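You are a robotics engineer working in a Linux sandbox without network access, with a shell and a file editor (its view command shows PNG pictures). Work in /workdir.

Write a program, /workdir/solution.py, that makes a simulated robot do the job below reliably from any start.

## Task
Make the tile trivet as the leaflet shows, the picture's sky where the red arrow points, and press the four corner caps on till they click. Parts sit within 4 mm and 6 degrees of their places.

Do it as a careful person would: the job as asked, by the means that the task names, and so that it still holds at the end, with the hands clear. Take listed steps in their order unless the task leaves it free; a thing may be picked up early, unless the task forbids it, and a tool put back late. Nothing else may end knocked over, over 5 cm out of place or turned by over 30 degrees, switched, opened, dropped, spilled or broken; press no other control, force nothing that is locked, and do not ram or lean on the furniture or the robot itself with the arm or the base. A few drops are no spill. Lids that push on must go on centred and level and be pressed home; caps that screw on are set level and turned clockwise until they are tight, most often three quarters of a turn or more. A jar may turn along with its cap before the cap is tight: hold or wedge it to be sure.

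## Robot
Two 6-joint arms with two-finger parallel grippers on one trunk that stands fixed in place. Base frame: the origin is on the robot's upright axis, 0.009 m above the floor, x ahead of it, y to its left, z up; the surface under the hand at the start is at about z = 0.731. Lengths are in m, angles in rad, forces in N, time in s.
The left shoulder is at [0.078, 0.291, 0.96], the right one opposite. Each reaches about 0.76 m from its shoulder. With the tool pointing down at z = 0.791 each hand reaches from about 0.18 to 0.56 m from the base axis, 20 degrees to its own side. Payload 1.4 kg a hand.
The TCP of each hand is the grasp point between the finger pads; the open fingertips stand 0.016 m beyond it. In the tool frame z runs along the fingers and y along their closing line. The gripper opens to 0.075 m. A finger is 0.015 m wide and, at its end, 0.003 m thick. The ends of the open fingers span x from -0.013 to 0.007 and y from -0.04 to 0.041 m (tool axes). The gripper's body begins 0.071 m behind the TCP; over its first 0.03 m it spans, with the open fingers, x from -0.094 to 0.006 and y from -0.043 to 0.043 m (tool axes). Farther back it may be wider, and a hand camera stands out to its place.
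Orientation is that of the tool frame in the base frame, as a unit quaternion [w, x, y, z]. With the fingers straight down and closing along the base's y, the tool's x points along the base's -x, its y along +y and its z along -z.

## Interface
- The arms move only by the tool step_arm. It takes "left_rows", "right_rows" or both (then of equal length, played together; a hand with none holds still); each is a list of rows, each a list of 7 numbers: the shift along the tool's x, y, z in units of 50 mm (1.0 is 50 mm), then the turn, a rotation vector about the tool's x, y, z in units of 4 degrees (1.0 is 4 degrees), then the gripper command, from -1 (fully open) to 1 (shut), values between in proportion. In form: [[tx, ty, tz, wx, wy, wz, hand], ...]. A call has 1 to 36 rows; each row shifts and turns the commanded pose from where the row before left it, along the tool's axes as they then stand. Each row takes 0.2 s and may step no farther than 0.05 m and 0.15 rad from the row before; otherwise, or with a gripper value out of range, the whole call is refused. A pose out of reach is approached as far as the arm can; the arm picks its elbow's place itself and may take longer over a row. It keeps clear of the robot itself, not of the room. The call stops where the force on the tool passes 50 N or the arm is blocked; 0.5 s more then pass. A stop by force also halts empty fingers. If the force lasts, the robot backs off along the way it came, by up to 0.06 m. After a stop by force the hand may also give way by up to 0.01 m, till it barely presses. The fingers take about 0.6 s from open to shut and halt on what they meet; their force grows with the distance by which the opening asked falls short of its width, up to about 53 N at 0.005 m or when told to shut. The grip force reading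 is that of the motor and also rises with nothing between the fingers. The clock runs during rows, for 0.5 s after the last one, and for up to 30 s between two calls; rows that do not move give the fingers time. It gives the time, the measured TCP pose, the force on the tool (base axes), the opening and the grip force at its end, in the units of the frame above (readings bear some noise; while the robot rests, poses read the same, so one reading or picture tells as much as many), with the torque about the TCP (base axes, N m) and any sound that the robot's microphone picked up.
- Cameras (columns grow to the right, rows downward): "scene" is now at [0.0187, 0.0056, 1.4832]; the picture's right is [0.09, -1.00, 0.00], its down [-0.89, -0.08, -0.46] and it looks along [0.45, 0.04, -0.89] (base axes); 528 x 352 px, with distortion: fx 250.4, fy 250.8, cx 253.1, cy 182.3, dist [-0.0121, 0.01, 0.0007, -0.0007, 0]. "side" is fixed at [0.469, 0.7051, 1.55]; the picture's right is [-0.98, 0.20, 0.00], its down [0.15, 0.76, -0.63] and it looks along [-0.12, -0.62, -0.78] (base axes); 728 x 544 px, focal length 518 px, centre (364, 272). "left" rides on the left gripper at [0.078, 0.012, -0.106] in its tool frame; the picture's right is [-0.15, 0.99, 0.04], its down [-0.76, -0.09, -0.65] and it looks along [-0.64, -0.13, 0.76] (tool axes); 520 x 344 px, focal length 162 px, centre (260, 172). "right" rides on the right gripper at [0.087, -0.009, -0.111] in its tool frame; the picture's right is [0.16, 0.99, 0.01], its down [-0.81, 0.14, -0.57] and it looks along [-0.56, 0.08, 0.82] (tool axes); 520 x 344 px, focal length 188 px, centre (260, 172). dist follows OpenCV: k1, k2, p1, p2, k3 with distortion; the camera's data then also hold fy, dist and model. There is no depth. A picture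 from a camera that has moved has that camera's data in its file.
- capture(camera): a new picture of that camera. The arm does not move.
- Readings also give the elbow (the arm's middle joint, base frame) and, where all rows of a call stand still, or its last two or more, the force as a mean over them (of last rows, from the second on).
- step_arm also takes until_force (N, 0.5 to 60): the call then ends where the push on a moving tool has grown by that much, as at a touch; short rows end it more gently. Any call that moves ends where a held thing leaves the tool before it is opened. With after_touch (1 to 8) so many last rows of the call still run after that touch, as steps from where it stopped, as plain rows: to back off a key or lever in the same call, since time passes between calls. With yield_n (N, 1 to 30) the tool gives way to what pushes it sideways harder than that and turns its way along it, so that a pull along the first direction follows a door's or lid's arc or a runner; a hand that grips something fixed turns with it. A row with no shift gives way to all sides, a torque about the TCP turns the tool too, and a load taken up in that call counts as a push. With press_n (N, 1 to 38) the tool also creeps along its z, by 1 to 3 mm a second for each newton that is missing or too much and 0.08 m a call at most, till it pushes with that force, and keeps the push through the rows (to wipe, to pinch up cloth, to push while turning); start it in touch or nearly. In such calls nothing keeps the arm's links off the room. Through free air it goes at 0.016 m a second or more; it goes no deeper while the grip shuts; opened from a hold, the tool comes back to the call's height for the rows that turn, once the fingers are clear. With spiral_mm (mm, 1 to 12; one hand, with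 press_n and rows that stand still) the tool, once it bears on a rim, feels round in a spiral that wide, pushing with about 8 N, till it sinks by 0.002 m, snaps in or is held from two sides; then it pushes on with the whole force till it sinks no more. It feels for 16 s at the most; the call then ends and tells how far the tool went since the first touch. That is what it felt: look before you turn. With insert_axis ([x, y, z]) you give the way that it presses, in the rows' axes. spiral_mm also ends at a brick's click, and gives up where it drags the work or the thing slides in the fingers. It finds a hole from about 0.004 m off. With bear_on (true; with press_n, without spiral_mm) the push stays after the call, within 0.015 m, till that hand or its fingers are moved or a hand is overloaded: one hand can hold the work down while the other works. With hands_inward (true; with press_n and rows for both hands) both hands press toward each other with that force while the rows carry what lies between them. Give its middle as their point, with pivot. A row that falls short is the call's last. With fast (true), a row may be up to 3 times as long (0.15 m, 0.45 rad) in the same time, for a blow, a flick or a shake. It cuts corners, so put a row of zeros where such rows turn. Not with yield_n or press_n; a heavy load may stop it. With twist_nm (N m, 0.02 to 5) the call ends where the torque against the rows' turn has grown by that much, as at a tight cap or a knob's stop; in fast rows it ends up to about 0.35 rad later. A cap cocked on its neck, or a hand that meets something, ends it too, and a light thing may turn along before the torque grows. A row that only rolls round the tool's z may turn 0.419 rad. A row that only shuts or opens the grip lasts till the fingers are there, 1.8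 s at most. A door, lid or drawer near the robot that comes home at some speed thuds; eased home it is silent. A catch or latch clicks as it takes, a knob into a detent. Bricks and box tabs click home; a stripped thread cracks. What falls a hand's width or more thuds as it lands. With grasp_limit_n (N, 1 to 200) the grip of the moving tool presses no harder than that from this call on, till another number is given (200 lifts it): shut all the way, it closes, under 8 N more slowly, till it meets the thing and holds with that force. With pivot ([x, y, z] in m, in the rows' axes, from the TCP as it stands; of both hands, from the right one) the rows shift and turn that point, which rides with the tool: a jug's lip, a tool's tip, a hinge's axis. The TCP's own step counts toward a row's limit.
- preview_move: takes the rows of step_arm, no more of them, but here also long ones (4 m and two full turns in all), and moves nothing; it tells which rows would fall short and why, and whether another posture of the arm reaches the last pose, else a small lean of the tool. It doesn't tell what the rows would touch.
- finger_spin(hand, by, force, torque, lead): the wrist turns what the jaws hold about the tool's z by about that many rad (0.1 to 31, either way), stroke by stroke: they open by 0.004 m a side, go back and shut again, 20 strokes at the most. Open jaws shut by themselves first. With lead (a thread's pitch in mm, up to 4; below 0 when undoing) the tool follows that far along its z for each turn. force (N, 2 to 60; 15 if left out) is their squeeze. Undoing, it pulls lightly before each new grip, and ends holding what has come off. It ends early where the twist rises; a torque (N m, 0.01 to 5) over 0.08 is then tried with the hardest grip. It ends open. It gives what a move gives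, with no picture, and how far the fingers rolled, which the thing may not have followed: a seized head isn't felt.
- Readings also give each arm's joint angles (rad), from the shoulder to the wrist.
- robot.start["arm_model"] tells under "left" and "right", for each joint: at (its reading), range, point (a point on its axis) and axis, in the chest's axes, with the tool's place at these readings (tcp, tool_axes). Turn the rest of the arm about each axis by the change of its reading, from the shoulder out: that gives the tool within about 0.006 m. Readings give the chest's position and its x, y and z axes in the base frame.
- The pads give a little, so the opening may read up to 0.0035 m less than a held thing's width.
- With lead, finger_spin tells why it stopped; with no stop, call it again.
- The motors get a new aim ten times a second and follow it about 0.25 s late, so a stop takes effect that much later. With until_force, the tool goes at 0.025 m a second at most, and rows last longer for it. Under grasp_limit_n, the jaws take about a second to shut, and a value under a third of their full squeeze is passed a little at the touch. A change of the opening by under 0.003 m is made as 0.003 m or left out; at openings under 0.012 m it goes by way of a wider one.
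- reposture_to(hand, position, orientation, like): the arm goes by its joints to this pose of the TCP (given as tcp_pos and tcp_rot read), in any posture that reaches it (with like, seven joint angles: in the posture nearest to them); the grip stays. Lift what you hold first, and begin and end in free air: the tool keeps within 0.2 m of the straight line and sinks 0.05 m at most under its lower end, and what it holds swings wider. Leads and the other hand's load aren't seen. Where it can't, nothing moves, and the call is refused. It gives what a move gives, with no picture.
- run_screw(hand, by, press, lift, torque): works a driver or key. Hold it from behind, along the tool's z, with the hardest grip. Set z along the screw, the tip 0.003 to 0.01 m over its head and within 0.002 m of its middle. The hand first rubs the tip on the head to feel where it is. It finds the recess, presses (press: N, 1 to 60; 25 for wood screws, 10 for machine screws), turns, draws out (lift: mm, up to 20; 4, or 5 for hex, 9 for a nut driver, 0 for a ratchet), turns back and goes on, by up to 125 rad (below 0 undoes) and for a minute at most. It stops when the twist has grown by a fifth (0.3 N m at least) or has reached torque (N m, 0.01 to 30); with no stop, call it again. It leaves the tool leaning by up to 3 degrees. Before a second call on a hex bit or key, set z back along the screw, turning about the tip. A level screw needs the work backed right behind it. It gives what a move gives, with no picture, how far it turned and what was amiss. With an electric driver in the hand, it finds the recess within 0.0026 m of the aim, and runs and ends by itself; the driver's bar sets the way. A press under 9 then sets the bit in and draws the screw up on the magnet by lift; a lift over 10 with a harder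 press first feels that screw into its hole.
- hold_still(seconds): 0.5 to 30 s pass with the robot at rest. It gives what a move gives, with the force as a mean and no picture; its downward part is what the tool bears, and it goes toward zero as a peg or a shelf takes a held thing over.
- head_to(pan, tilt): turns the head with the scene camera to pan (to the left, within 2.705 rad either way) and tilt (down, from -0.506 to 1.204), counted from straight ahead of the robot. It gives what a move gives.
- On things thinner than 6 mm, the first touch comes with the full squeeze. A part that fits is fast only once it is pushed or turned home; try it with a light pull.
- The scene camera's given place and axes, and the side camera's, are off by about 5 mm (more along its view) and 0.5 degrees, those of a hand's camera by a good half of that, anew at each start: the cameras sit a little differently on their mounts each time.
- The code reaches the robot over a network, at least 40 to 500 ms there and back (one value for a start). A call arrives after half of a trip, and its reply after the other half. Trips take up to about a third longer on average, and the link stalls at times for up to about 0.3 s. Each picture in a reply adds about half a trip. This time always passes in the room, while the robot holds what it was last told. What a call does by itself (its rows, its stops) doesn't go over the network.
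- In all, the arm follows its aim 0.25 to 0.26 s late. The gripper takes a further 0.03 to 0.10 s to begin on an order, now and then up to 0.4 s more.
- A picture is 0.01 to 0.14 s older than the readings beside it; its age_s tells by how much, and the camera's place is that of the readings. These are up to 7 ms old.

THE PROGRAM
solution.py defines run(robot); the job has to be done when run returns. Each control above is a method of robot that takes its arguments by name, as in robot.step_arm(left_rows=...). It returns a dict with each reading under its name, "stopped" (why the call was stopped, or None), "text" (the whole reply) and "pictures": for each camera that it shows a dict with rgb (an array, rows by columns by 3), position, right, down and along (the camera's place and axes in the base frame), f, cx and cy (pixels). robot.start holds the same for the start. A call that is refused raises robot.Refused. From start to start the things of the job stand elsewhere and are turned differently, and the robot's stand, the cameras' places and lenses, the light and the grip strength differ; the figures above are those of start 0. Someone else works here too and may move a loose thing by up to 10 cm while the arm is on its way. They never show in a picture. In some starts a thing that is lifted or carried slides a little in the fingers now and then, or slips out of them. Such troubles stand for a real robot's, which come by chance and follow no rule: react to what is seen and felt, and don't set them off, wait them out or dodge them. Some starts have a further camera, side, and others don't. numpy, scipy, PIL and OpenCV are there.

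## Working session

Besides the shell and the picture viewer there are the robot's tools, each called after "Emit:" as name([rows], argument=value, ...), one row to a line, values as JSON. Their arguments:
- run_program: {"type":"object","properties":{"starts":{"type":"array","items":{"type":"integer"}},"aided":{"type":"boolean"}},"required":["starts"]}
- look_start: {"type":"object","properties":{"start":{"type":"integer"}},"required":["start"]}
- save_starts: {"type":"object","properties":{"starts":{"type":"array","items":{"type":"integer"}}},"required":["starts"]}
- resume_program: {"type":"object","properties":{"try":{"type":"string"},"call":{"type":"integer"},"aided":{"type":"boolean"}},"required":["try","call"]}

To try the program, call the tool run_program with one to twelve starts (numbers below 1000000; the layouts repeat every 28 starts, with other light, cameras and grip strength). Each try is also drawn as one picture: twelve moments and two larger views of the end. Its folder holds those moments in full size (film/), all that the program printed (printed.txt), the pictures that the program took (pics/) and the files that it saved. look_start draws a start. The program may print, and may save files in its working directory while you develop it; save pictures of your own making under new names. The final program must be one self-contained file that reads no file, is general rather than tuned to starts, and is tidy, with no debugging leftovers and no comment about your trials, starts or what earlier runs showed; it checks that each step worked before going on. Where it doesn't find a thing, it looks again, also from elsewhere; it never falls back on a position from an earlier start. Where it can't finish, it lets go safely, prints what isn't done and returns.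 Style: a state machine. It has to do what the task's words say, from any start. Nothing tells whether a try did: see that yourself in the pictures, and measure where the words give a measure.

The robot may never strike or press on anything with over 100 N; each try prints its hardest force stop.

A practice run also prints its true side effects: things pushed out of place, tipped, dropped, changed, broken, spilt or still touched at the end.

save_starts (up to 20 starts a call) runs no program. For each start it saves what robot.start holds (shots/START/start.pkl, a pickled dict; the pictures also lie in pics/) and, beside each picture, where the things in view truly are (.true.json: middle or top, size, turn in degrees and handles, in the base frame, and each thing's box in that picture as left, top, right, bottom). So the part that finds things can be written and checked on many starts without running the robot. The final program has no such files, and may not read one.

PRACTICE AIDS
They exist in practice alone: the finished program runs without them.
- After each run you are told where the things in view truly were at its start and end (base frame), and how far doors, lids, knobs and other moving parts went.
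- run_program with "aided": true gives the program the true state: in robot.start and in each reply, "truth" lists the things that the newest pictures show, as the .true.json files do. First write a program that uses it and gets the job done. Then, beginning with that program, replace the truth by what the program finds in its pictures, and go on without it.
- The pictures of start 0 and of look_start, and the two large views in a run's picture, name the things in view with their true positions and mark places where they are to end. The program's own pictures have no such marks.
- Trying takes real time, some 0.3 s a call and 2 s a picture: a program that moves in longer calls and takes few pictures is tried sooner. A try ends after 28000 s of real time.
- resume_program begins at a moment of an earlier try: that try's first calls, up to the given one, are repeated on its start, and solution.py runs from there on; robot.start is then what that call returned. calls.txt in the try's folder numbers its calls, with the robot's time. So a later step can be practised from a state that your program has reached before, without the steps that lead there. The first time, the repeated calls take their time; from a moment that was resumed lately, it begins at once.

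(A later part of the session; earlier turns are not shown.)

```bash
cd /workdir && cat src/30*.py src/40*.py
```

```text
# ---------------------------------------------------------------- vision

PLATFORM = MM * np.array(box(174, 455, 775, 855))  # the robot's own, which overhangs the table
# How far a pose may lie from its guess (x, y, z, roll, pitch, yaw).
ON_TABLE = np.array([5 * MM, 5 * MM, 1 * MM, 0.2 * DEG, 0.2 * DEG, 4 * DEG])
IN_HAND = np.array([3 * MM, 1 * MM, 0.7 * MM, 0.2 * DEG, 1 * DEG, 0.5 * DEG])
BRASS_TONES = np.array([[1.68, 0.44, 1.0], [1.56, 0.52, 0.75]])  # shining and dull
OUTLINE_ONLY = np.array([1, 1, 0.06, 0.5, 0.1, 0.02])  # a cap's outline tells little but x and y


def tones(rgb):
    """Brightness and two colour contrasts, in which exposure and colour cast are offsets."""
    mix = np.array([[0.2, 1.0, 0.5], [0.2, -1.0, 0.5], [0.2, 0.0, -1.0]], np.float32)
    return np.log(np.asarray(rgb, np.float32) + 25) @ mix


def shaded(eye, points, boxes):
    """Which points have one of the boxes between them and the eye."""
    steps = (boxes - points[:, None, None]) / (eye - points + 1e-12)[:, None, None]
    enter, leave = steps.min(2).max(-1), steps.max(2).min(-1)
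    return ((enter < leave) & (leave > 0) & (enter < 1)).any(1)


class View:
    """A picture without lens distortion, and the pose of its camera."""

    def __init__(self, picture, pose):
        self.pose = pose
        self.focal = picture["f"]
        self.centre = np.array([picture["cx"], picture["cy"]]) - 0.5
        self.rgb = np.asarray(picture["rgb"], np.float32)
        if picture.get("dist") is not None:
            plain = np.array([[self.focal, 0, self.centre[0]], [0, self.focal, self.centre[1]],
                              [0, 0, 1]])
            lens = plain.copy()
            lens[1, 1] = picture["fy"]
            maps = cv2.initUndistortRectifyMap(lens, np.asarray(picture["dist"]), None, plain,
                                               self.rgb.shape[1::-1], cv2.CV_32FC1)
            self.rgb = cv2.remap(self.rgb, *maps, cv2.INTER_CUBIC).clip(0, 255)
        self.clear = np.pad(np.ones(np.subtract(self.rgb.shape[:2], 6), np.uint8), 3)
        self.blank(np.c_[tuple(combinations(*np.linspace(*PLATFORM, 25).T))])

    def pixels(self, points):
        local = carried(inverse(self.pose), points)
        return local[..., :2] / np.maximum(local[..., 2:], 1e-3) * self.focal + self.centre

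    def at_height(self, point, height):
        """Where the line of sight to a point passes a height."""
        sight = point - origin(self.pose)
        return point + sight * (height - point[2]) / sight[2]

    def blank(self, points):
        """Leaves out what lies behind the hull of these points."""
        ahead = points[carried(inverse(self.pose), points)[:, 2] > 0.01]
        if len(ahead):
            cv2.fillConvexPoly(self.clear, cv2.convexHull(np.int32(self.pixels(ahead).round())), 0)

    def without(self, shape, pose):
        """The same view with a thing left out."""
        view = copy.copy(self)
        view.clear = self.clear.copy()
        for corners in grown(shape.boxes, MM):
            view.blank(carried(pose, np.c_[tuple(combinations(*corners.T))]))
        return view

    def shows(self, points):
        spots = self.pixels(points).astype(np.float32)
        seen = cv2.remap(self.clear, spots.reshape(-1, spots.shape[-2], 2), None, cv2.INTER_NEAREST)
        return seen.reshape(spots.shape[:-1]) > 0

    def colours(self, spots):
        return cv2.remap(self.rgb, spots.astype(np.float32), None, cv2.INTER_LINEAR,
                         borderMode=cv2.BORDER_REPLICATE)

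    def from_above(self, plane, xs, ys):
        """The picture laid onto a plane (columns along its x), and which cells it covers."""
        points = carried(plane, np.dstack(np.meshgrid(xs, ys, 0.0)))
        return self.colours(self.pixels(points)), self.shows(points)

    def likeness(self, shape, pose, reach, turns, cell):
        """How well the shape's top matches on a grid of places round a pose, at its best turn.

        Returns the places, their scores (1 is perfect) and their turns, in the pose's frame.
        """
        half = int(shape.radius / cell) + 1
        xs, ys = (cell * np.arange(-n, n + 1) for n in half + np.int32(np.ones(2) * reach / cell))
        rgb, seen = self.from_above(pose @ shift(z=shape.face), xs, ys)
        picture = tones(cv2.GaussianBlur(rgb, (0, 0), 0.6))
        seen = np.float32(seen)[..., None]
        picture *= seen

        def total(layers, kernel):
            return cv2.filter2D(layers, -1, kernel)[half:-half, half:-half]

        scores = []
        for turn in turns:
            pattern, weight = shape.pattern(turn, cell, half)
            weighted = pattern * weight[..., None]
            power = (weighted * pattern).sum(2)
            sums = total(np.dstack([picture, (picture ** 2).sum(2), seen]), weight)
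            mine, area = sums[..., :3], sums[..., 4] + 1e-3
            its = np.dstack([total(seen, layer) for layer in cv2.split(weighted)])
            common = cv2.matchTemplate(picture, weighted, cv2.TM_CCORR) - (mine * its).sum(2) / area
            my_energy = sums[..., 3] - (mine ** 2).sum(2) / area
            its_energy = total(seen, power) - (its ** 2).sum(2) / area
            scores.append(2 * common / (my_energy + 0.7 * its_energy + 0.3 * power.sum()))
        places = np.dstack(np.meshgrid(xs[half:-half], ys[half:-half], 0.0))
        return (places.reshape(-1, 3), np.max(scores, 0).ravel(),
                np.asarray(turns)[np.argmax(scores, 0)].ravel())

    def search(self, shape, pose, reach, turns, cell):
        """The best match near a pose, and its score."""
        places, scores, turns = self.likeness(shape, pose, reach, turns, cell)
        best = scores.argmax()
        return pose @ level(*places[best], turns[best]), scores[best]

    def brass_on(self, shape, guess):
        """The spot where the board looks more like a cap than like itself, and how plainly so."""
        pose, _ = self.measure(shape, guess)
        xs, ys = (np.arange(-half, half + 1) * shape.unit for half in shape.middle)
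        points = np.dstack(np.meshgrid(xs, ys, shape.face)).reshape(-1, 3)
        eye, caps = origin(inverse(pose) @ self.pose), shape.boxes[shape.boxes[:, 0, 2] > 0.01]
        rgb, seen = self.from_above(pose @ shift(z=shape.face), xs, ys)
        seen &= ~shaded(eye, points, grown(caps, 3 * MM)).reshape(seen.shape)
        rgb *= np.median(shape.look[seen] / (rgb[seen] + 1), 0)
        picture, expected = (np.minimum(tones(cv2.GaussianBlur(image, (0, 0), 1.2)), [9, 9, 1.1]) * [0.6, 2, 1]
                             for image in (rgb, shape.look))
        unexpected = np.min([length(picture - np.roll(expected, slip, (0, 1)))
                             for slip in zip(*combinations([-2, 0, 2], [-2, 0, 2]))], 0)
        unlike_brass = length(picture[:, :, None] - BRASS_TONES).min(2)
        scores = cv2.GaussianBlur(np.tanh(8 * (unexpected - unlike_brass)) * seen, (0, 0), 4.5)
        return carried(pose, points)[scores.argmax()], scores.max()

    def coverage(self, bodies):
        """How well the outline of each set of points covers the brass thing near it, at best."""
        spots = self.pixels(bodies)
        size = int(np.ptp(spots, axis=1).max()) + 8
        window = tones(cv2.getRectSubPix(self.rgb, (2 * size, 2 * size), spots.mean((0, 1))))
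        window -= np.median(window, (0, 1))
        brass = np.tanh(10 * (window[..., 2] - 0.3 * np.minimum(window[..., 0], 0) - 0.3))
        fits = []
        for outline_ in spots - spots.mean(1, keepdims=True) + size / 2:
            mask = np.zeros((size, size), np.float32)
            cv2.fillConvexPoly(mask, cv2.convexHull(np.int32(16 * outline_)), 1, shift=4)
            fits.append(cv2.matchTemplate(brass, mask, cv2.TM_CCORR).max())
        return np.array(fits) / max(brass[brass > 0].sum(), 0.2 * size ** 2)

    def visible_edges(self, shape, pose, others=()):
        """The edge samples in sight; others are (shape, pose) pairs that may hide some."""
        edges = shape.edges_from(origin(inverse(pose) @ self.pose))
        points = carried(pose, edges[:, :3])
        visible = self.shows(points)
        for other, place in others:
            visible &= ~shaded(origin(inverse(place) @ self.pose),
                               carried(inverse(place), points), grown(other.boxes, 1.5 * MM))
        return edges[visible]

    def project(self, pose, edges):
        """The pixel of each edge sample and the direction across the edge there."""
        spots = self.pixels(carried(pose, edges[:, :3]))
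        along = self.pixels(carried(pose, edges[:, :3] + 1e-4 * edges[:, 3:6])) - spots
        return spots, along[..., ::-1] * [1, -1] / length(along)[..., None]

    def choose(self, shape, poses):
        """Of poses close together, the one whose edges lie on the strongest contrasts."""
        edges = self.visible_edges(shape, poses[len(poses) // 2])
        if not len(edges):
            return poses[len(poses) // 2]
        spots, normals = self.project(poses, edges)
        one, other = (np.sqrt(self.colours(spots + side * normals) + 25) for side in (-1, 1))
        return poses[np.tanh(length(one - other) / 2).sum(1).argmax()]

    def trace(self, pose, edges, radius):
        """Looks across each edge sample for the edge; gives pixels, normals and what was found."""
        spots, normals = self.project(pose, edges)
        offsets = np.arange(-radius - 3, radius + 3.1, 0.5)
        profile = np.sqrt(self.colours(spots[:, None] + offsets[:, None] * normals[:, None]) + 25)
        step = length(ndimage.gaussian_filter1d(profile, 1.4, 1, order=1))
        line = 3 * ndimage.gaussian_filter1d(profile.mean(2), 1.4, 1, order=2, truncate=6)
        strength, offsets = np.where(edges[:, 6:] > 0, line, step)[:, 5:-5], offsets[6:-6]
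        before, here, after = strength[:, :-2], strength[:, 1:-1], strength[:, 2:]
        peaks = (here > before) & (here >= after) & (here > 0.08)
        merit = peaks * np.sqrt(np.abs(here)) * np.exp(-(offsets / radius) ** 2)
        pick = np.arange(len(edges)), merit.argmax(1)
        bend = np.minimum(before - 2 * here + after, -1e-9)
        found = offsets[pick[1]] + (0.25 * (before - after) / bend)[pick].clip(-0.25, 0.25)
        return spots + found[:, None] * normals, normals, peaks[pick]

    def fit(self, shape, guess, spread, others=(), radii=(2, 1.5)):
        """Moves the shape's edges onto the picture's, keeping near the guess by its spread.

        Returns the pose and the share of the visible edges that agree with it.
        """
        pose, stiffness = guess, np.asarray(spread) ** -2.0
        for radius in radii:
            edges = self.visible_edges(shape, pose, others)
            if len(edges) < 6:
                return guess, 0.0
            spots, normals, found = self.trace(pose, edges, radius)
            for _ in range(5):
                relative = inverse(self.pose) @ pose
                local = carried(relative, edges[:, :3])
                miss = ((spots - self.pixels(carried(pose, edges[:, :3]))) * normals).sum(1)
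                slope = np.c_[normals, -(normals * local[:, :2]).sum(1) / local[:, 2]]
                slope = self.focal / local[:, 2:] * slope @ relative[:3, :3]
                slope = np.c_[slope, np.cross(edges[:, :3], slope)]
                weighted = slope.T * found / (1 + (4 * miss / radius) ** 2) / 0.5
                pose = pose @ from_twist(np.linalg.solve(
                    weighted @ slope + np.diag(stiffness),
                    weighted @ miss - stiffness * between(guess, pose)))
        return pose, np.sum(found & (np.abs(miss) < 0.7)) / max(len(edges), 0.12 * len(shape.edges))

    def measure(self, shape, guess, others=(), spread=ON_TABLE):
        """The pose of a thing that lies within some millimetres of the guess, and how well it fits."""
        along, across = {"board": (9, 9), "rail": (9, 3), "tile": (3, 3), "cap": (12, 12)}[shape.kind]
        x, y, turn = combinations(*(MM * np.arange(-n, n + 1, 1 if n < 9 else 1.5) for n in (along, across)),
                                  np.arange(-2, 3) * 1.2 * MM / max(shape.size[0], 0.05))
        return self.fit(shape, self.choose(shape, guess @ level(x, y, 0, turn)),
                        spread * (OUTLINE_ONLY if shape.kind == "cap" else 1), others,
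                        (3, 2, 2) if shape.kind == "board" else (2, 1.5))


def camera_pose(picture):
    pose = shift(*picture["position"])
    axes = np.column_stack([picture["right"], picture["down"], picture["along"]])
    pose[:3, :3] = Rotation.from_matrix(axes).as_matrix()
    return pose
# ---------------------------------------------------------------- the arms

TIP = shift(z=0.016)
WIDEST = 0.075
ROW_UNITS = np.repeat([0.05, 4 * DEG], 3)
LOST_MOTION = np.array([0.0052, 0.0055, 0.001, 0.001, 0.0033, 0.002])  # to friction and play
STIFFNESS = np.array([70, 70, 70, 10, 10, 10])  # of the joints, in N m per rad
HARDEST_PRESS = 45
FINGER = MM * np.array([[9, -1.5, 17], [-9, -1.5, 17], [9, 5, 17], [9, 14, -15], [9, 34, -52],
                        [9, 34, -72], [-90, -1.5, -72]])
PALM = MM * np.array([[8, 70, -58], [8, -70, -58], [0, 60, -160], [0, -60, -160]])


def hand_at(spot, tilt=0.0, roll=0.0):
    """The tool pose with the fingertips at a spot, closing along its y, leaning along its x."""
    return spot @ spin(X, roll) @ spin(Y, -np.asarray(tilt)) @ DOWN @ inverse(TIP)


def windup_for(side, joints, force):
    """How far the aim has to lead the joints for the fingertips to bear straight down."""
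    heights = (forward(side, joints[..., None, :] + 1e-4 * np.eye(7, 6)) @ TIP)[..., 2, 3]
    return force * (heights[..., 6:] - heights[..., :6]) / 1e-4 / STIFFNESS


class Arm:
    """One arm with its gripper and camera. Its poses are true ones, not readings."""

    overhang = 0.0  # how much farther the fingertips stand out than the camera's views suggest

    def __init__(self, robot, side):
        self.robot, self.side = robot, side
        self.errors = np.zeros(len(ERROR_SPREAD))
        self.swing, self.lead, self.windup = 0.0, np.zeros(6), np.zeros(6)
        self.note(robot.start)
        self.opening, self.clicked = self.width, False
        self.load = self.hold = None  # the part in the fingers, and its pose in the tool's frame

    def note(self, reply):
        w, x, y, z = reply[self.side + "_tcp_rot"]
        self.reading = shift(*reply[self.side + "_tcp_pos"])
        self.reading[:3, :3] = Rotation.from_quat([x, y, z, w]).as_matrix()
        self.joints = backward(self.side, self.reading)
        # The first joint's link trails its motor by the play in the gear.
        self.swing = np.clip(self.swing, self.joints[0] - BACKLASH, self.joints[0] + BACKLASH)
        self.joints[0] = self.swing
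        self.width = reply[self.side + "_width"]

    @property
    def pose(self):
        return self.pose_at(self.joints)

    def pose_at(self, joints):
        return true_pose(self.side, joints, self.errors) @ shift(z=self.overhang)

    def joints_for(self, pose):
        pose = inverse(arm_mount(self.side, self.errors)) @ pose @ shift(z=-self.overhang)
        joints = backward(self.side, pose, JOINTS_LOW[2] + max(self.errors[2], 0))
        return joints - joint_errors(joints - joint_errors(joints, self.errors), self.errors)

    def reaches(self, pose, margin=0.06):
        joints, margin = self.joints_for(pose), margin * np.array([1, 1, 3, 1, 1, 1])
        return ((joints > JOINTS_LOW + margin) & (joints < JOINTS_HIGH - margin)).all(-1)

    def play(self, steps):
        """Sends steps (shift and turn in the tool's axes) as rows; returns the last reply."""
        rows = [[*(step / ROW_UNITS).tolist(), float(1 - 2 * min(self.opening / WIDEST, 1))]
                for step in steps]
        for first in range(0, len(rows), 36):
            reply = self.robot.step_arm(**{self.side + "_rows": rows[first:first + 36]})
            self.note(reply)
            self.clicked |= any(sound in str(reply.get("heard")) for sound in ("snap", "click"))
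            if reply["stopped"]:
                self.lead = self.windup = np.zeros(6)
                raise Setback(reply["stopped"])
        return reply

    def drive(self, joints):
        """Sends a row for each set of joint angles, aiming ahead by the motion that gets lost."""
        aims = [self.joints + self.lead]
        for before, after in zip([self.joints, *joints], joints):
            self.lead = np.clip(self.lead + 1.5 * (after - before), -LOST_MOTION, LOST_MOTION)
            aims.append(after + self.lead)
        aims = forward(self.side, np.array(aims))
        return self.play(between(aims[:-1], aims[1:]))

    def follow(self, path, stride):
        """Moves through closely spaced poses, slowing down toward the last."""
        joints = np.r_[[self.joints], self.joints_for(path).clip(JOINTS_LOW, JOINTS_HIGH)]
        poses = forward(self.side, joints)
        steps = between(poses[:-1], poses[1:])
        rows = np.r_[0, np.cumsum(np.maximum(length(steps[:, :3]) / stride, length(steps[:, 3:]) / 0.11))]
        left = np.r_[np.arange(int(rows[-1]), 0, -1), 0.3, 0]
        marks = rows[-1] - left[left <= rows[-1]]
        return self.drive(np.column_stack([np.interp(marks, rows, joint) for joint in joints.T]))

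    def go(self, goal, stride=0.012):
        """Moves along a straight line."""
        self.follow(straight(self.pose, goal), stride)

    def route(self, goal, pull):
        """Poses on a way to the goal that draws in by pull, but keeps off the arm's own column."""
        shoulder, stage = SHOULDERS[self.side], np.linspace(-0.25, 1.25, 90)
        share = stage.clip(0, 1)
        poses = self.pose_at(self.joints + np.outer(share, self.joints_for(goal) - self.joints))
        swung = origin(poses) - shoulder
        x, y, z = (swung[0] + np.outer(share, swung[-1] - swung[0])).T
        radius = np.maximum(np.hypot(x, y) - pull * (1 - 4 * np.abs(stage - share)),
                            np.minimum(length(swung[:, :2]), 0.3))
        bearing = np.arctan2(y, x)
        poses = spin(Z, bearing - np.arctan2(swung[:, 1], swung[:, 0])) @ poses
        poses[:, :3, 3] = shoulder + np.c_[radius * np.cos(bearing), radius * np.sin(bearing), z]
        return poses

    def settle(self, goal, tolerance, most_strain=0.025):
        """Goes to the goal and takes up what the soft joints leave over.

        Returns the strain: how far beyond the goal that has put the aim.
        """
        strain = np.zeros(3)
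        self.go(goal)
        for attempt in range(6):
            miss = origin(goal) - origin(self.pose)
            if length(miss) < tolerance * (1 + 0.15 * attempt):
                break
            strain += miss
            if length(strain) > most_strain:
                raise Setback("something is in the hand's way")
            self.go(goal)
        return strain

    def nudge(self, vector, stride=0.005):
        """Shifts the aim by a vector; against something, that makes a light push."""
        return self.follow(straight(self.pose, shift(*vector) @ self.pose), stride)

    def stir(self, radius):
        """Leads the aim round a level spiral, out and back in."""
        angle = np.linspace(0, 4 * np.pi, 60)
        out = radius * np.sin(angle / 4)
        self.follow(shift(out * np.cos(angle), out * np.sin(angle)) @ self.pose, 0.005)

    def press(self, force):
        """Winds the joints up so that the resting fingertips bear straight down with this force."""
        windup = windup_for(self.side, self.joints, force)
        rows = int(np.abs(windup - self.windup).sum() / 0.04) + 3
        aims = forward(self.side, self.joints + np.linspace(self.windup, windup, rows))
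        reply = self.play(np.r_[between(aims[:-1], aims[1:]), np.zeros((1, 6))])
        if not force or "out of reach" not in reply["text"]:
            self.windup = windup

    def press_home(self):
        """Bears down harder and harder until there is a click, and tells whether there was."""
        for force in range(10, HARDEST_PRESS + 1, 5):
            if not self.clicked:
                self.press(force)
        self.press(0)
        return self.clicked

    def grip(self, opening):
        self.opening = opening
        self.play(np.zeros((2, 6)))

    def holds(self):
        return self.load is not None and self.width > self.load.shape.thinnest - 4 * MM

    def camera_at(self, joints, mount, errors):
        return true_pose(self.side, joints, errors) @ mount @ from_twist(errors[CAMERA_MOUNT])

    def look(self):
        picture = self.robot.capture(camera=self.side)["pictures"][self.side]
        self.mount = inverse(self.reading) @ camera_pose(picture)
        pose, view = self.pose, View(picture, self.camera_at(self.joints, self.mount, self.errors))
        for hand in 1, -1:
            view.blank(carried(pose, (FINGER + [0, self.width / 2, 0]) * [1, hand, 1]))
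        view.blank(carried(pose, PALM))
        return view


def sightings_in(looks, shape, board, least):
    """For each arm's best looks at the board: joints, camera mount and the board in that camera."""
    sightings, fits = {arm: [] for arm, *_ in looks}, []
    for arm, joints, mount, view in looks:
        view.pose = arm.camera_at(joints, mount, arm.errors)
        guess, _ = view.search(shape, board, 0.06, SMALL_TURNS["board"], 3 * MM)
        found, share = view.fit(shape, guess, np.repeat([0.02, 0.1], 3), radii=(10, 6, 4, 2, 2))
        fits.append((share, arm, (joints, mount, inverse(view.pose) @ found)))
    for share, arm, sighting in sorted(fits, key=lambda fit: -fit[0]):
        if share > (0.8 if len(sightings[arm]) > least else 0.5):  # glare can hide the finer lines
            sightings[arm].append(sighting)
    if min(map(len, sightings.values())) < least:
        raise Setback("too few good views of the board")
    return sightings


def calibrate(sightings, board):
    """Finds the arms' errors from their sightings of the resting board.

    Returns the board's true pose and the factor by which the kit is larger than assumed.
    """
    arms = list(sightings)
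    spread = np.r_[0.012, 0.012, 0.02, 0.008, 0.03, np.tile(ERROR_SPREAD, len(arms))]
    noise = np.repeat([0.35 * MM, 0.09 * DEG], 3)

    def unpack(values):
        values = values * spread
        return board @ level(*values[:4]), 1 + values[4], values[5:].reshape(len(arms), -1)

    def misfit(values):
        place, factor, all_errors = unpack(values)
        misses = [values]
        for arm, errors in zip(arms, all_errors):
            joints, mounts, seen = map(np.array, zip(*sightings[arm]))
            seen[:, :3, 3] *= factor
            misses += list(between(place, arm.camera_at(joints, mounts, errors) @ seen) / noise)
        return np.concatenate(misses)

    place, factor, all_errors = unpack(least_squares(misfit, 0 * spread, loss="soft_l1", f_scale=2,
                                                     ftol=1e-5).x)
    for arm, errors in zip(arms, all_errors):
        arm.errors = errors
    return place, factor
```

```bash
cd /workdir && cat src/50*.py src/70*.py
```

```text
# ---------------------------------------------------------------- the table and what is on it

TABLE_HEIGHT = 0.735  # roughly; the calibration finds it
CELL = 2 * MM
MAP_X, MAP_Y = np.arange(0, 1.0, CELL), np.arange(-0.9, 0.9, CELL)
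COLUMNS = MM * np.array([box(55, 55, 850, 990, 60, y) for y in (-300, 300)])
ALL_TURNS = {"board": np.arange(0, 360, 10) * DEG, "tile": np.arange(0, 360, 15) * DEG,
             "rail": np.arange(-90, 90, 3) * DEG, "cap": np.zeros(1)}
SMALL_TURNS = {"board": np.arange(-12, 13, 2) * DEG, "tile": np.arange(-15, 16, 3) * DEG,
               "rail": np.arange(-5, 6) * DEG, "cap": np.zeros(1)}
WIDE_TURNS = np.arange(-40, 41, 4) * DEG
FAIR_LIKENESS, GOOD_LIKENESS = 0.5, 0.68


class Part:
    """A piece of the kit: where it lies, and its slot on the board once it is built in."""

    def __init__(self, name, shape):
        self.name, self.shape = name, shape
        self.pose = self.slot = None
        self.sighting, self.score = None, 0.0  # where, and how well, the scene camera saw it


def map_cells(points):
    """Index of the map cell under each point."""
    return (np.clip(np.round((points[..., 1] - MAP_Y[0]) / CELL), 0, len(MAP_Y) - 1).astype(int),
            np.clip(np.round((points[..., 0] - MAP_X[0]) / CELL), 0, len(MAP_X) - 1).astype(int))


def depth_inside(mask):
    return CELL * cv2.distanceTransform(mask.astype(np.uint8), cv2.DIST_L2, 5)


def footprint(pose, corners):
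    """The four corners of a box's base, in map pixels."""
    (x0, y0, _), (x1, y1, _) = corners
    rows, columns = map_cells(carried(pose, np.array([[x0, y0, 0], [x1, y0, 0],
                                                      [x1, y1, 0], [x0, y1, 0]])))
    return np.int32(np.c_[columns, rows])


class Table:
    """What is known of the table top: its height, its free area and the kit's parts."""

    def __init__(self, arms, scale, board_pose):
        self.arms, self.unit = arms, scale * MM
        self.height = board_pose[2, 3] - BOARD_HEIGHT * self.unit
        self.board = Part("board", board_shape(scale))
        self.board.pose = board_pose
        self.parts = [Part(f"tile {column + 1} of row {row + 1}", tile_shape(scale, row, column))
                      for row in range(3) for column in range(4)]
        for name, shape, count in (("short rail", rail_shape(scale, False), 2),
                                   ("long rail", rail_shape(scale, True), 2),
                                   ("cap", cap_shape(scale), 4)):
            self.parts += [Part(name, shape) for _ in range(count)]
        self.bare = self.top = self.fixtures = self.walls = self.earlier = self.changed = None
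        self.false_finds = []
        self.vain_tries = []  # tool poses at which the present step met a setback

    def loose(self):
        return [part for part in self.parts if part.slot is None and part.pose is not None]

    def built(self):
        return [part for part in self.parts if part.slot is not None]

    def missing(self):
        return [part for part in self.parts if part.slot is None and part.pose is None]

    def lying_in(self, area):
        return [part for part in self.loose()
                if area[map_cells(carried(part.pose, part.shape.underside))].any()]

    def on_table(self, part):
        return part.pose[2, 3] < self.height + 4 * MM

    def camouflaged(self, part):
        """Whether it is a cap on the board, which only spot_on_board can make out."""
        return part.name == "cap" and not self.on_table(part)

    def look_of(self, part):
        return part.shape if self.on_table(part) else part.shape.trimmed()

    def view_for(self, shape, view):
        """The view in which to seek a part on the table; much of the trivet looks like a cap."""
        return view.without(self.board.shape, self.board.pose) if shape.kind == "cap" else view

    def solids(self, without=None):
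        """Shape and pose of the board, as far as it is built, and of the loose parts."""
        return [(part.shape, part.pose) for part in [self.board] + self.loose() if part is not without]

    def laid_flat(self, view):
        rgb, seen = view.from_above(shift(z=self.height), MAP_X, MAP_Y)
        return tones(cv2.GaussianBlur(rgb, (0, 0), 1.5)), seen

    def find_surface(self, view):
        """Maps the bare table: the even surface that surrounds the board."""
        picture, seen = self.laid_flat(view)
        around = self.area([self.board], 0.08) & ~self.area([self.board], 0.02) & seen
        alike = (np.abs(picture - np.median(picture[around], 0)) < [0.3, 0.07, 0.1]).all(2)
        contrast = length(cv2.morphologyEx(picture, cv2.MORPH_GRADIENT, np.ones((3, 3))))
        patches = ndimage.label(depth_inside(seen & alike & (contrast < 0.04)) > 4 * MM)[0]
        touching = np.flatnonzero(np.bincount(patches[around & (patches > 0)]) > 50)
        span = np.zeros(patches.shape, np.uint8)
        core = np.isin(patches, touching).astype(np.uint8)
        cv2.fillConvexPoly(span, cv2.convexHull(cv2.findNonZero(core)), 1)
        near = MAP_X < self.board.pose[0, 3] + 0.1
        self.bare = depth_inside(~((core > 0) | (patches > 0) & (span > 0) & near)) < 0.01

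    def find_fixtures(self):
        """Maps what is neither table nor kit; behind the table's near edge it may stand tall."""
        self.bare |= self.area([self.board] + [part for part in self.loose() if part.score > GOOD_LIKENESS], 0.015)
        self.top = depth_inside(depth_inside(~(self.bare | self.area(self.loose(), 0.015))) < 0.018) > 0.018
        behind = ~self.top & np.maximum.accumulate(self.top, 1)
        self.fixtures = np.minimum(2 * depth_inside(behind), 0.3)
        self.walls = depth_inside(depth_inside(~behind) < 0.025)
        for corners in grown(np.array([PLATFORM, *COLUMNS]), 5 * MM):
            cv2.fillConvexPoly(self.fixtures, footprint(shift(), corners), corners[1, 2] - self.height)

    @staticmethod
    def area(parts, margin, moves=(shift(),)):
        """The map cells under these parts, after each of the moves."""
        mask = np.zeros((len(MAP_Y), len(MAP_X)), np.uint8)
        for part in parts:
            for move in moves:
                bulk = grown(np.outer([-1, 1], part.shape.size), margin)
                cv2.fillConvexPoly(mask, footprint(move @ part.pose, bulk), 1)
        return mask > 0

    def heights(self, without, widest_skirt):
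        """Height of the kit above the table, each thing with a 45 degree skirt as a margin."""
        layers = []
        for shape, pose in self.solids(without):
            for corners in shape.boxes:
                top = pose[2, 3] + corners[1, 2] - self.height
                layers += [(top - skirt, footprint(pose, grown(corners, skirt)))
                           for skirt in np.arange(0, min(top, widest_skirt + MM), CELL)]
        heights = np.zeros_like(self.fixtures)
        for height, corners in sorted(layers, key=lambda layer: layer[0]):
            cv2.fillConvexPoly(heights, corners, height)
        return heights

    def relief(self, without=None):
        """Height of all that the hands have to keep clear of."""
        return np.maximum(self.heights(without, 0.01), self.fixtures)

    def rests(self, part):
        """The ways in which a part may lie near its place: flat, or leaning on what is under it."""
        points, near, heights = part.shape.underside, [0, -0.01, 0.01], self.heights(part, 0)
        planes = [UP * heights[map_cells(origin(part.pose))]] + [
            linprog(UP, -(points + UP), -ground, bounds=(None, None)).x
            for ground in heights[map_cells(carried(shift(*combinations(near, near)) @ part.pose, 0.85 * points))]]
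        return [flat(part.pose, self.height + z) @ spin(Y, -x) @ spin(X, y)
                for x, y, z in dict.fromkeys(map(tuple, np.round(planes, 3))) if np.hypot(x, y) < 0.4]

    def review(self, view, undisturbed):
        """Follows the board and the loose parts in a new scene picture; forgets what is gone."""
        board = self.board
        guess, _ = view.search(board.shape, board.pose, 0.14, WIDE_TURNS, 5 * MM)
        board.pose, _ = view.measure(board.shape, guess, spread=ON_TABLE * [1, 1, 1e-3, 1e-3, 1e-3, 1])
        for part in self.built():
            part.pose = board.pose @ part.slot
        for part in self.loose():
            if view.shows(carried(part.pose, part.shape.underside)).mean() > 0.8 and not self.camouflaged(part):
                undisturbed &= self.follow(self.view_for(part.shape, view), part)
        picture, seen = self.laid_flat(view)
        picture -= np.median(picture[seen & self.bare], 0)
        if undisturbed or self.earlier is None:
            self.earlier = picture
        self.changed = cv2.blur(length(picture - self.earlier), (7, 7)) > 0.12

    def follow(self, view, part):
        """Looks for a part where it was, and tells whether it is still about there."""
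        before = part.pose if part.sighting is None else part.sighting
        pose, score = view.search(self.look_of(part), before, 0.021, SMALL_TURNS[part.shape.kind], 3 * MM)
        if score < part.score - 0.12:
            part.pose = None
        elif score > FAIR_LIKENESS and length(origin(pose) - origin(before)) > 0.018:
            part.pose = part.sighting = pose
        elif score > FAIR_LIKENESS and part.sighting is None:
            part.sighting = pose
        part.score = max(part.score, score - 0.03)
        return part.pose is not None

    def doubt(self, part):
        """Forgets where a part lies, and is slower to find it there again."""
        self.false_finds.append((part.shape, origin(part.pose)))
        part.pose = part.sighting = None

    def identify_tile(self, view, part):
        """Checks in a close picture which tile lies there, and which way up."""
        turns = np.add.outer(np.arange(0, 360, 90), [-8, 0, 8]).ravel() * DEG
        found = {tile: view.search(tile.shape, part.pose, 0.021, turns, 3 * MM) for tile in self.parts
                 if tile.shape.kind == "tile" and tile.slot is None}
        tile = max(found, key=lambda other: found[other][1] + 0.02 * (other is part))
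        pose, score = found[tile]
        if score > GOOD_LIKENESS and (tile is not part or abs(between(part.pose, pose)[5]) > 45 * DEG):
            part.pose = part.sighting = None
            tile.pose, tile.sighting, tile.score = pose, None, FAIR_LIKENESS
            raise Setback(f"the {part.name} looks different from close by")

    def identify_rail(self, view, part):
        """Checks in a close picture that a rail is as long as thought; if not, forgets them all."""
        rails, shares = [rail for rail in self.parts if rail.shape.kind == "rail" and rail.slot is None], {}
        for shape in {rail.shape for rail in rails}:
            guess, _ = view.search(shape, part.pose, (0.03, 0.004), SMALL_TURNS["rail"], 3 * MM)
            _, shares[shape] = view.measure(shape, guess)
        if max(shares.values()) > max(shares[part.shape], view.measure(part.shape, part.pose)[1]) + 0.08:
            self.doubt(part)
            for rail in rails:
                rail.pose = rail.sighting = None
            raise Setback(f"the {part.name} looks different from close by")

    def spot_on_board(self, view, cap):
        """Looks for a loose cap on the board, in a hand camera's picture."""
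        spot, score = view.brass_on(self.board.shape, self.board.pose)
        rail_top = self.board.pose[2, 3] + RAIL_HEIGHT * self.unit
        under = map_cells(view.at_height(spot, rail_top + 7 * MM))
        floor = min(self.height + self.heights(cap, 0)[under], rail_top)
        cap.pose = shift(*view.at_height(spot, floor + 7 * MM)[:2], floor) if score > 0.22 else None

    def discover(self, views, least):
        """Looks all over the table for the missing parts, and for better matches of the doubtful ones."""
        sought = self.missing() + [part for part in self.loose() if part.score < least - 0.1]
        self.match(views, [part for part in sought if part.shape.kind != "cap"], least, 0.09, 0.35)
        self.match(views, [part for part in sought if part.shape.kind == "cap"], least, 0.05, 0.8)
        for part in sought:
            if part.pose is None and part.sighting is not None:
                self.look_under(part)
        self.find_fixtures()

    def look_under(self, part):
        """Takes a vanished part to be where it was, if another has come to lie there."""
        part.pose, part.score = part.sighting, 0.0
        covers = [other for other in self.lying_in(self.area([part], -3 * MM)) if other is not part]
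        for other in covers:
            other.pose = flat(other.pose, part.pose[2, 3] + 0.6 * part.shape.size[2])
        if not covers:
            part.pose = None

    def match(self, views, missing, least, window, least_table):
        """Gives the parts the best matches that have enough table in a window round them.

        On the board, it only takes places where the picture has changed.
        """
        middle = shift(0.47, -0.05, self.height)
        known = (self.bare | self.area([self.board] + self.loose(), 0.012)
                 | np.outer(np.abs(MAP_Y) < PLATFORM[1, 1], MAP_X < 0.225))
        table = cv2.blur(np.float32(known), (int(window / CELL),) * 2)
        board = self.area([self.board], 6 * MM)
        ways, scores, turns = {}, {}, {}
        for shape in {part.shape for part in missing}:
            looks = [shape] + [shape.trimmed()] * bool((board & self.changed).any())
            ways[shape] = [(self.view_for(shape, view), look) for look in looks for view in views]
            places, scores[shape], turns[shape] = map(np.array, zip(*(
                view.likeness(look, middle, (0.35, 0.75), ALL_TURNS[shape.kind], 4 * MM) for view, look in ways[shape])))
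            points = carried(middle, places[0])
            cells = map_cells(points)
            scores[shape][len(views):] *= board[cells]
            scores[shape] -= np.maximum(least_table - table[cells], 0)
            for doubted, spot in self.false_finds:
                scores[shape] -= 0.15 * (doubted is shape) * (length(points - spot) < 0.03)
            lookalikes = [part for part in self.built() if part.shape.kind == shape.kind == "rail"]
            scores[shape] -= (self.area(lookalikes, 6 * MM) | board & ~(self.changed & (shape.kind != "cap")))[cells]
        while missing:
            vacant = ~self.area(self.loose(), 6 * MM)[cells]
            # Long rails go first, since most of one also matches a short rail.
            part = max(missing, key=lambda other: (scores[other.shape] * vacant).max()
                       + 0.1 * (other.name == "long rail"))
            missing.remove(part)
            shape = part.shape
            which, best = np.unravel_index((scores[shape] * vacant).argmax(), scores[shape].shape)
            view, look = ways[shape][which]
            guess = self.rested(shape, level(*points[best], turns[shape][which, best]), view)
            pose, score = view.search(look, guess, 0.004, SMALL_TURNS[shape.kind], 3 * MM)
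            if min(score, scores[shape][which, best] + 0.1) > least:
                part.pose = part.sighting = pose
                part.score = FAIR_LIKENESS if which % len(views) else score

    def rested(self, shape, pose, view):
        """Moves a part up along the line of sight, onto the board under it."""
        boxes = grown(self.board.shape.boxes, 2 * MM)
        for height in np.array([RAIL_HEIGHT, TILE_HEIGHT, 0]) * self.unit + self.board.pose[2, 3]:
            higher = level(*view.at_height(origin(pose), height), heading(pose))
            points = carried(inverse(self.board.pose) @ higher, shape.underside)[:, None]
            if ((points > boxes[:, 0]) & (points < boxes[:, 1])).all(2).any(1).mean() > 0.5:
                return higher
        return pose


def find_board(view, shape, height):
    """The bare board's pose anywhere in the scene picture; its height follows from its size."""
    guess, score = view.search(shape, shift(0.47, 0, height), (0.28, 0.55), ALL_TURNS["board"], 6 * MM)
    pose, share = view.fit(shape, guess, [0.02, 0.02, 0.08, 1e-4, 1e-4, 0.1], radii=(6, 4, 3, 2, 2))
    if score < FAIR_LIKENESS or share < 0.4:
        raise Setback("the board is not in view")
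    return pose
# ---------------------------------------------------------------- handling

HEAD_TILT = 1.05
DRAG_FORCE = {"rail": 3.0, "tile": 3.0, "cap": 1.0}


class Handler:
    """Moves the arms over the table, and handles the loose parts."""

    def __init__(self, robot):
        self.robot = robot
        self.arms = [Arm(robot, side) for side in SHOULDERS]
        self.arm = self.arms[0]  # the one at work
        self.table = None
        self.pan, self.scene_error = None, shift()

    def travel(self, arm, goal):
        """Takes the hand to the goal, round what may be tall and over all else."""
        table, path = self.table, arm.route(goal, 0)
        if table:
            points = hand_points(max(arm.width, arm.opening))
            if arm.load:
                points = np.r_[points, carried(arm.hold, arm.load.shape.underside)]
            paths = np.array([arm.route(goal, pull) for pull in np.linspace(0, 0.2, 6)])
            points = carried(paths, points)
            depth = table.walls[map_cells(points)].max(2)
            best = (np.maximum(depth.max(1) - depth[0, [0, -1]].max(), 4 * MM)
                    + 0.1 * (~arm.reaches(paths[:, 15:-15], -0.05)).mean(1)).argmin()
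            ground = table.relief(arm.load)[map_cells(points[best])] + table.height
            lift = (ground + 0.01 - points[best, ..., 2]).max(1).clip(0, 0.12)
            path = raised(paths[best], ndimage.uniform_filter1d(ndimage.maximum_filter1d(lift, 25), 13))
        arm.follow(np.r_[straight(arm.pose, path[0]), path, straight(path[-1], goal)], 0.04)
        arm.settle(goal, 6 * MM, most_strain=0.05)

    def park(self, arm):
        outward = np.sign(SHOULDERS[arm.side][1])
        aside = hand_at(level(0.2, 0.56 * outward, 0.96, 1.1 * outward))
        if length(origin(aside) - origin(arm.pose)) > 0.03:
            self.travel(arm, aside)

    def call(self, arm, goal):
        """Brings an arm to the goal with the other one out of the way."""
        self.park(next(other for other in self.arms if other is not arm))
        self.arm = arm
        self.travel(arm, goal)

    def overview(self, pan=0.0):
        """The scene camera's picture with both arms out of the way."""
        for arm in sorted(self.arms, key=lambda arm: -abs(arm.pose[1, 3])):
            self.park(arm)
        if pan != self.pan:
            self.robot.head_to(pan=pan, tilt=HEAD_TILT)
            self.pan = pan
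        picture = self.robot.capture(camera="scene")["pictures"]["scene"]
        return View(picture, camera_pose(picture) @ self.scene_error)

    def locate(self, view, part, reach, least):
        """Measures a loose part in a hand camera's picture."""
        table, shape, finds = self.table, part.shape, []
        if table.camouflaged(part):
            table.spot_on_board(view, part)
        else:
            view = table.view_for(shape, view)
            for rest in table.rests(part):
                guess, score = view.search(table.look_of(part), rest, reach + abs(rest - part.pose)[2, 3],
                                           SMALL_TURNS[shape.kind], 1.5 * MM)
                pose, share = view.measure(shape, guess, table.solids(part))
                finds.append(((score + share) * (min(score, share) > 0.3) - 0.08 * bool(finds), pose))
            merit, pose = max(finds, key=lambda find: find[0])
            if merit < least - 0.15 * (shape.kind == "cap"):
                table.doubt(part)
            else:
                part.pose = pose
        if part.pose is None:
            raise Setback(f"the {part.name} is not where it was seen")

    def approach(self, move, opening):
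        """Brings the hand just above its grasp on a loose part, steering by eye."""
        _, arm, part, grasp, _ = move
        arm.opening = opening
        self.call(arm, raised(part.pose @ grasp, HOVER))
        view = arm.look()
        if part.shape.kind == "tile" and self.table.on_table(part):
            self.table.identify_tile(view, part)
        self.locate(view, part, 0.025, 1.1)
        if part.shape.kind == "rail" and self.table.on_table(part):
            self.table.identify_rail(view, part)
        for attempt in range(5):
            if not arm.reaches(part.pose @ grasp, 0.01):
                break
            arm.go(raised(part.pose @ grasp, part.shape.size[2] + 5 * MM))
            self.locate(arm.look(), part, 0.01, 0.9)
            if length((origin(part.pose @ grasp) - origin(arm.pose))[:2]) < (2 + 0.4 * attempt) * MM:
                return
        raise Setback(f"the hand does not get over the {part.name}")

    def touch_down(self, depth):
        """Lowers the hand until it rests lightly on something, about this far below."""
        arm = self.arm
        arm.nudge(-UP * (depth + 2 * MM))
        for _ in range(8):
            before = arm.pose[2, 3]
            arm.nudge(-UP * 2 * MM)
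            if before - arm.pose[2, 3] < 0.5 * MM:
                return
        raise Setback("found nothing to rest on")

    def rise(self, height):
        self.arm.settle(raised(self.arm.pose, height), 5 * MM, most_strain=0.15)

    def let_go(self, room=6 * MM):
        arm = self.arm
        arm.grip(arm.width + room)
        arm.load = arm.hold = None
        self.rise(0.025)

    def pick(self, move):
        _, arm, part, grasp, _ = move
        self.approach(move, opening_for(part.shape))
        arm.settle(part.pose @ grasp, 1.2 * MM)
        arm.grip(0)
        if not part.shape.thinnest - 4 * MM < arm.width < 2 * part.shape.size[1] + 2 * MM:
            raise Setback(f"the fingers missed the {part.name}")
        along, _, deep = origin(inverse(arm.pose) @ part.pose) - origin(inverse(grasp))
        arm.load, arm.hold = part, shift(along, 0, deep) @ inverse(grasp)
        part.sighting, part.score = None, FAIR_LIKENESS
        arm.go(raised(arm.pose, 0.02))
        self.check_hold(arm.look())

    def check_hold(self, view):
        """Measures how the part sits in the fingers."""
        arm, shape = self.arm, self.arm.load.shape
        if not arm.holds():
            raise Setback(f"the {arm.load.name} slipped out")
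        turn, spread = np.arctan2(-arm.hold[1, 0], arm.hold[1, 1]), IN_HAND * OUTLINE_ONLY
        if shape.kind != "cap":
            turn, spread = np.round(turn / (90 * DEG)) * 90 * DEG, IN_HAND
        slides = shift(*combinations(np.arange(-12, 13) * MM, [-MM, 0, MM]))
        slides = slides[length(origin(slides)) < shape.size[0] / 3]
        held = arm.hold @ spin(Z, turn)
        still, slid = (view.fit(shape, guess, spread)
                       for guess in (arm.pose @ held, view.choose(shape, arm.pose @ slides @ held)))
        pose, share = slid if slid[1] > still[1] + 0.03 else still
        if share > 0.4:
            arm.hold = inverse(arm.pose) @ pose @ spin(Z, -turn)
        elif shape.kind != "cap":  # a dark cap hardly stands out from the fingers
            raise Setback(f"the {arm.load.name} has shifted in the fingers")

    def put_down(self, goal):
        """Sets the held part on the table."""
        arm, part = self.arm, self.arm.load
        self.travel(arm, raised(goal @ inverse(arm.hold), HOVER))
        if not arm.holds():
            raise Setback(f"the {part.name} slipped out")
        arm.go(raised(goal @ inverse(arm.hold), 4 * MM))
        height = (arm.pose @ arm.hold - goal)[2, 3]
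        if height > 9 * MM and len(self.table.vain_tries) < 4:
            raise Setback(f"something lies under the {part.name}")
        self.touch_down(min(height, 4 * MM))
        part.pose = flat(arm.pose @ arm.hold, self.table.height)
        self.let_go(0.02 if part.name == "cap" else JAW_ROOM)

    def cap_top(self, part):
        """The way that a loose cap's top points, from two low views; zero if these do not tell."""
        (radius, _, height), (arm, hands) = part.shape.size, low_views(self.table, part)
        attitudes = spin(Z, np.r_[0, 0, COMPASS]) @ spin(Y, np.r_[0, np.pi, 0 * COMPASS + np.pi / 2])
        bodies = carried(attitudes, part.shape.edges[:, :3] - UP * height / 2)
        bodies = np.concatenate([scale * bodies for scale in (0.85, 0.92, 1, 1.08)])
        arm.opening, fits = 0, np.zeros(len(attitudes))
        for hand in hands:
            self.call(arm, raised(hand, HOVER))
            arm.settle(hand, 3 * MM)
            fits += arm.look().coverage(bodies + origin(part.pose) + UP * radius).reshape(4, -1).max(0)
            self.rise(HOVER)
        return attitudes[fits.argmax(), :3, 2] * (fits.max() > 0.8)

    def drag(self, move):
        """Slides a part along with the shut fingers bearing on it."""
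        _, arm, part, touch, goal = move
        way = origin(goal) - origin(part.pose)
        self.approach(move, 0)
        arm.settle(raised(part.pose @ touch, 8 * MM), 2 * MM)
        arm.go(part.pose @ touch)
        self.table.vain_tries.append(arm.pose)  # should the part stay where it is
        arm.press(DRAG_FORCE[part.shape.kind])
        arm.nudge(way * (1 + 4 * MM / length(way)))
        arm.press(0)
        part.pose = flat(shift(*way) @ part.pose, goal[2, 3])
        part.sighting, part.score = None, GOOD_LIKENESS
        self.rise(0.03)
```

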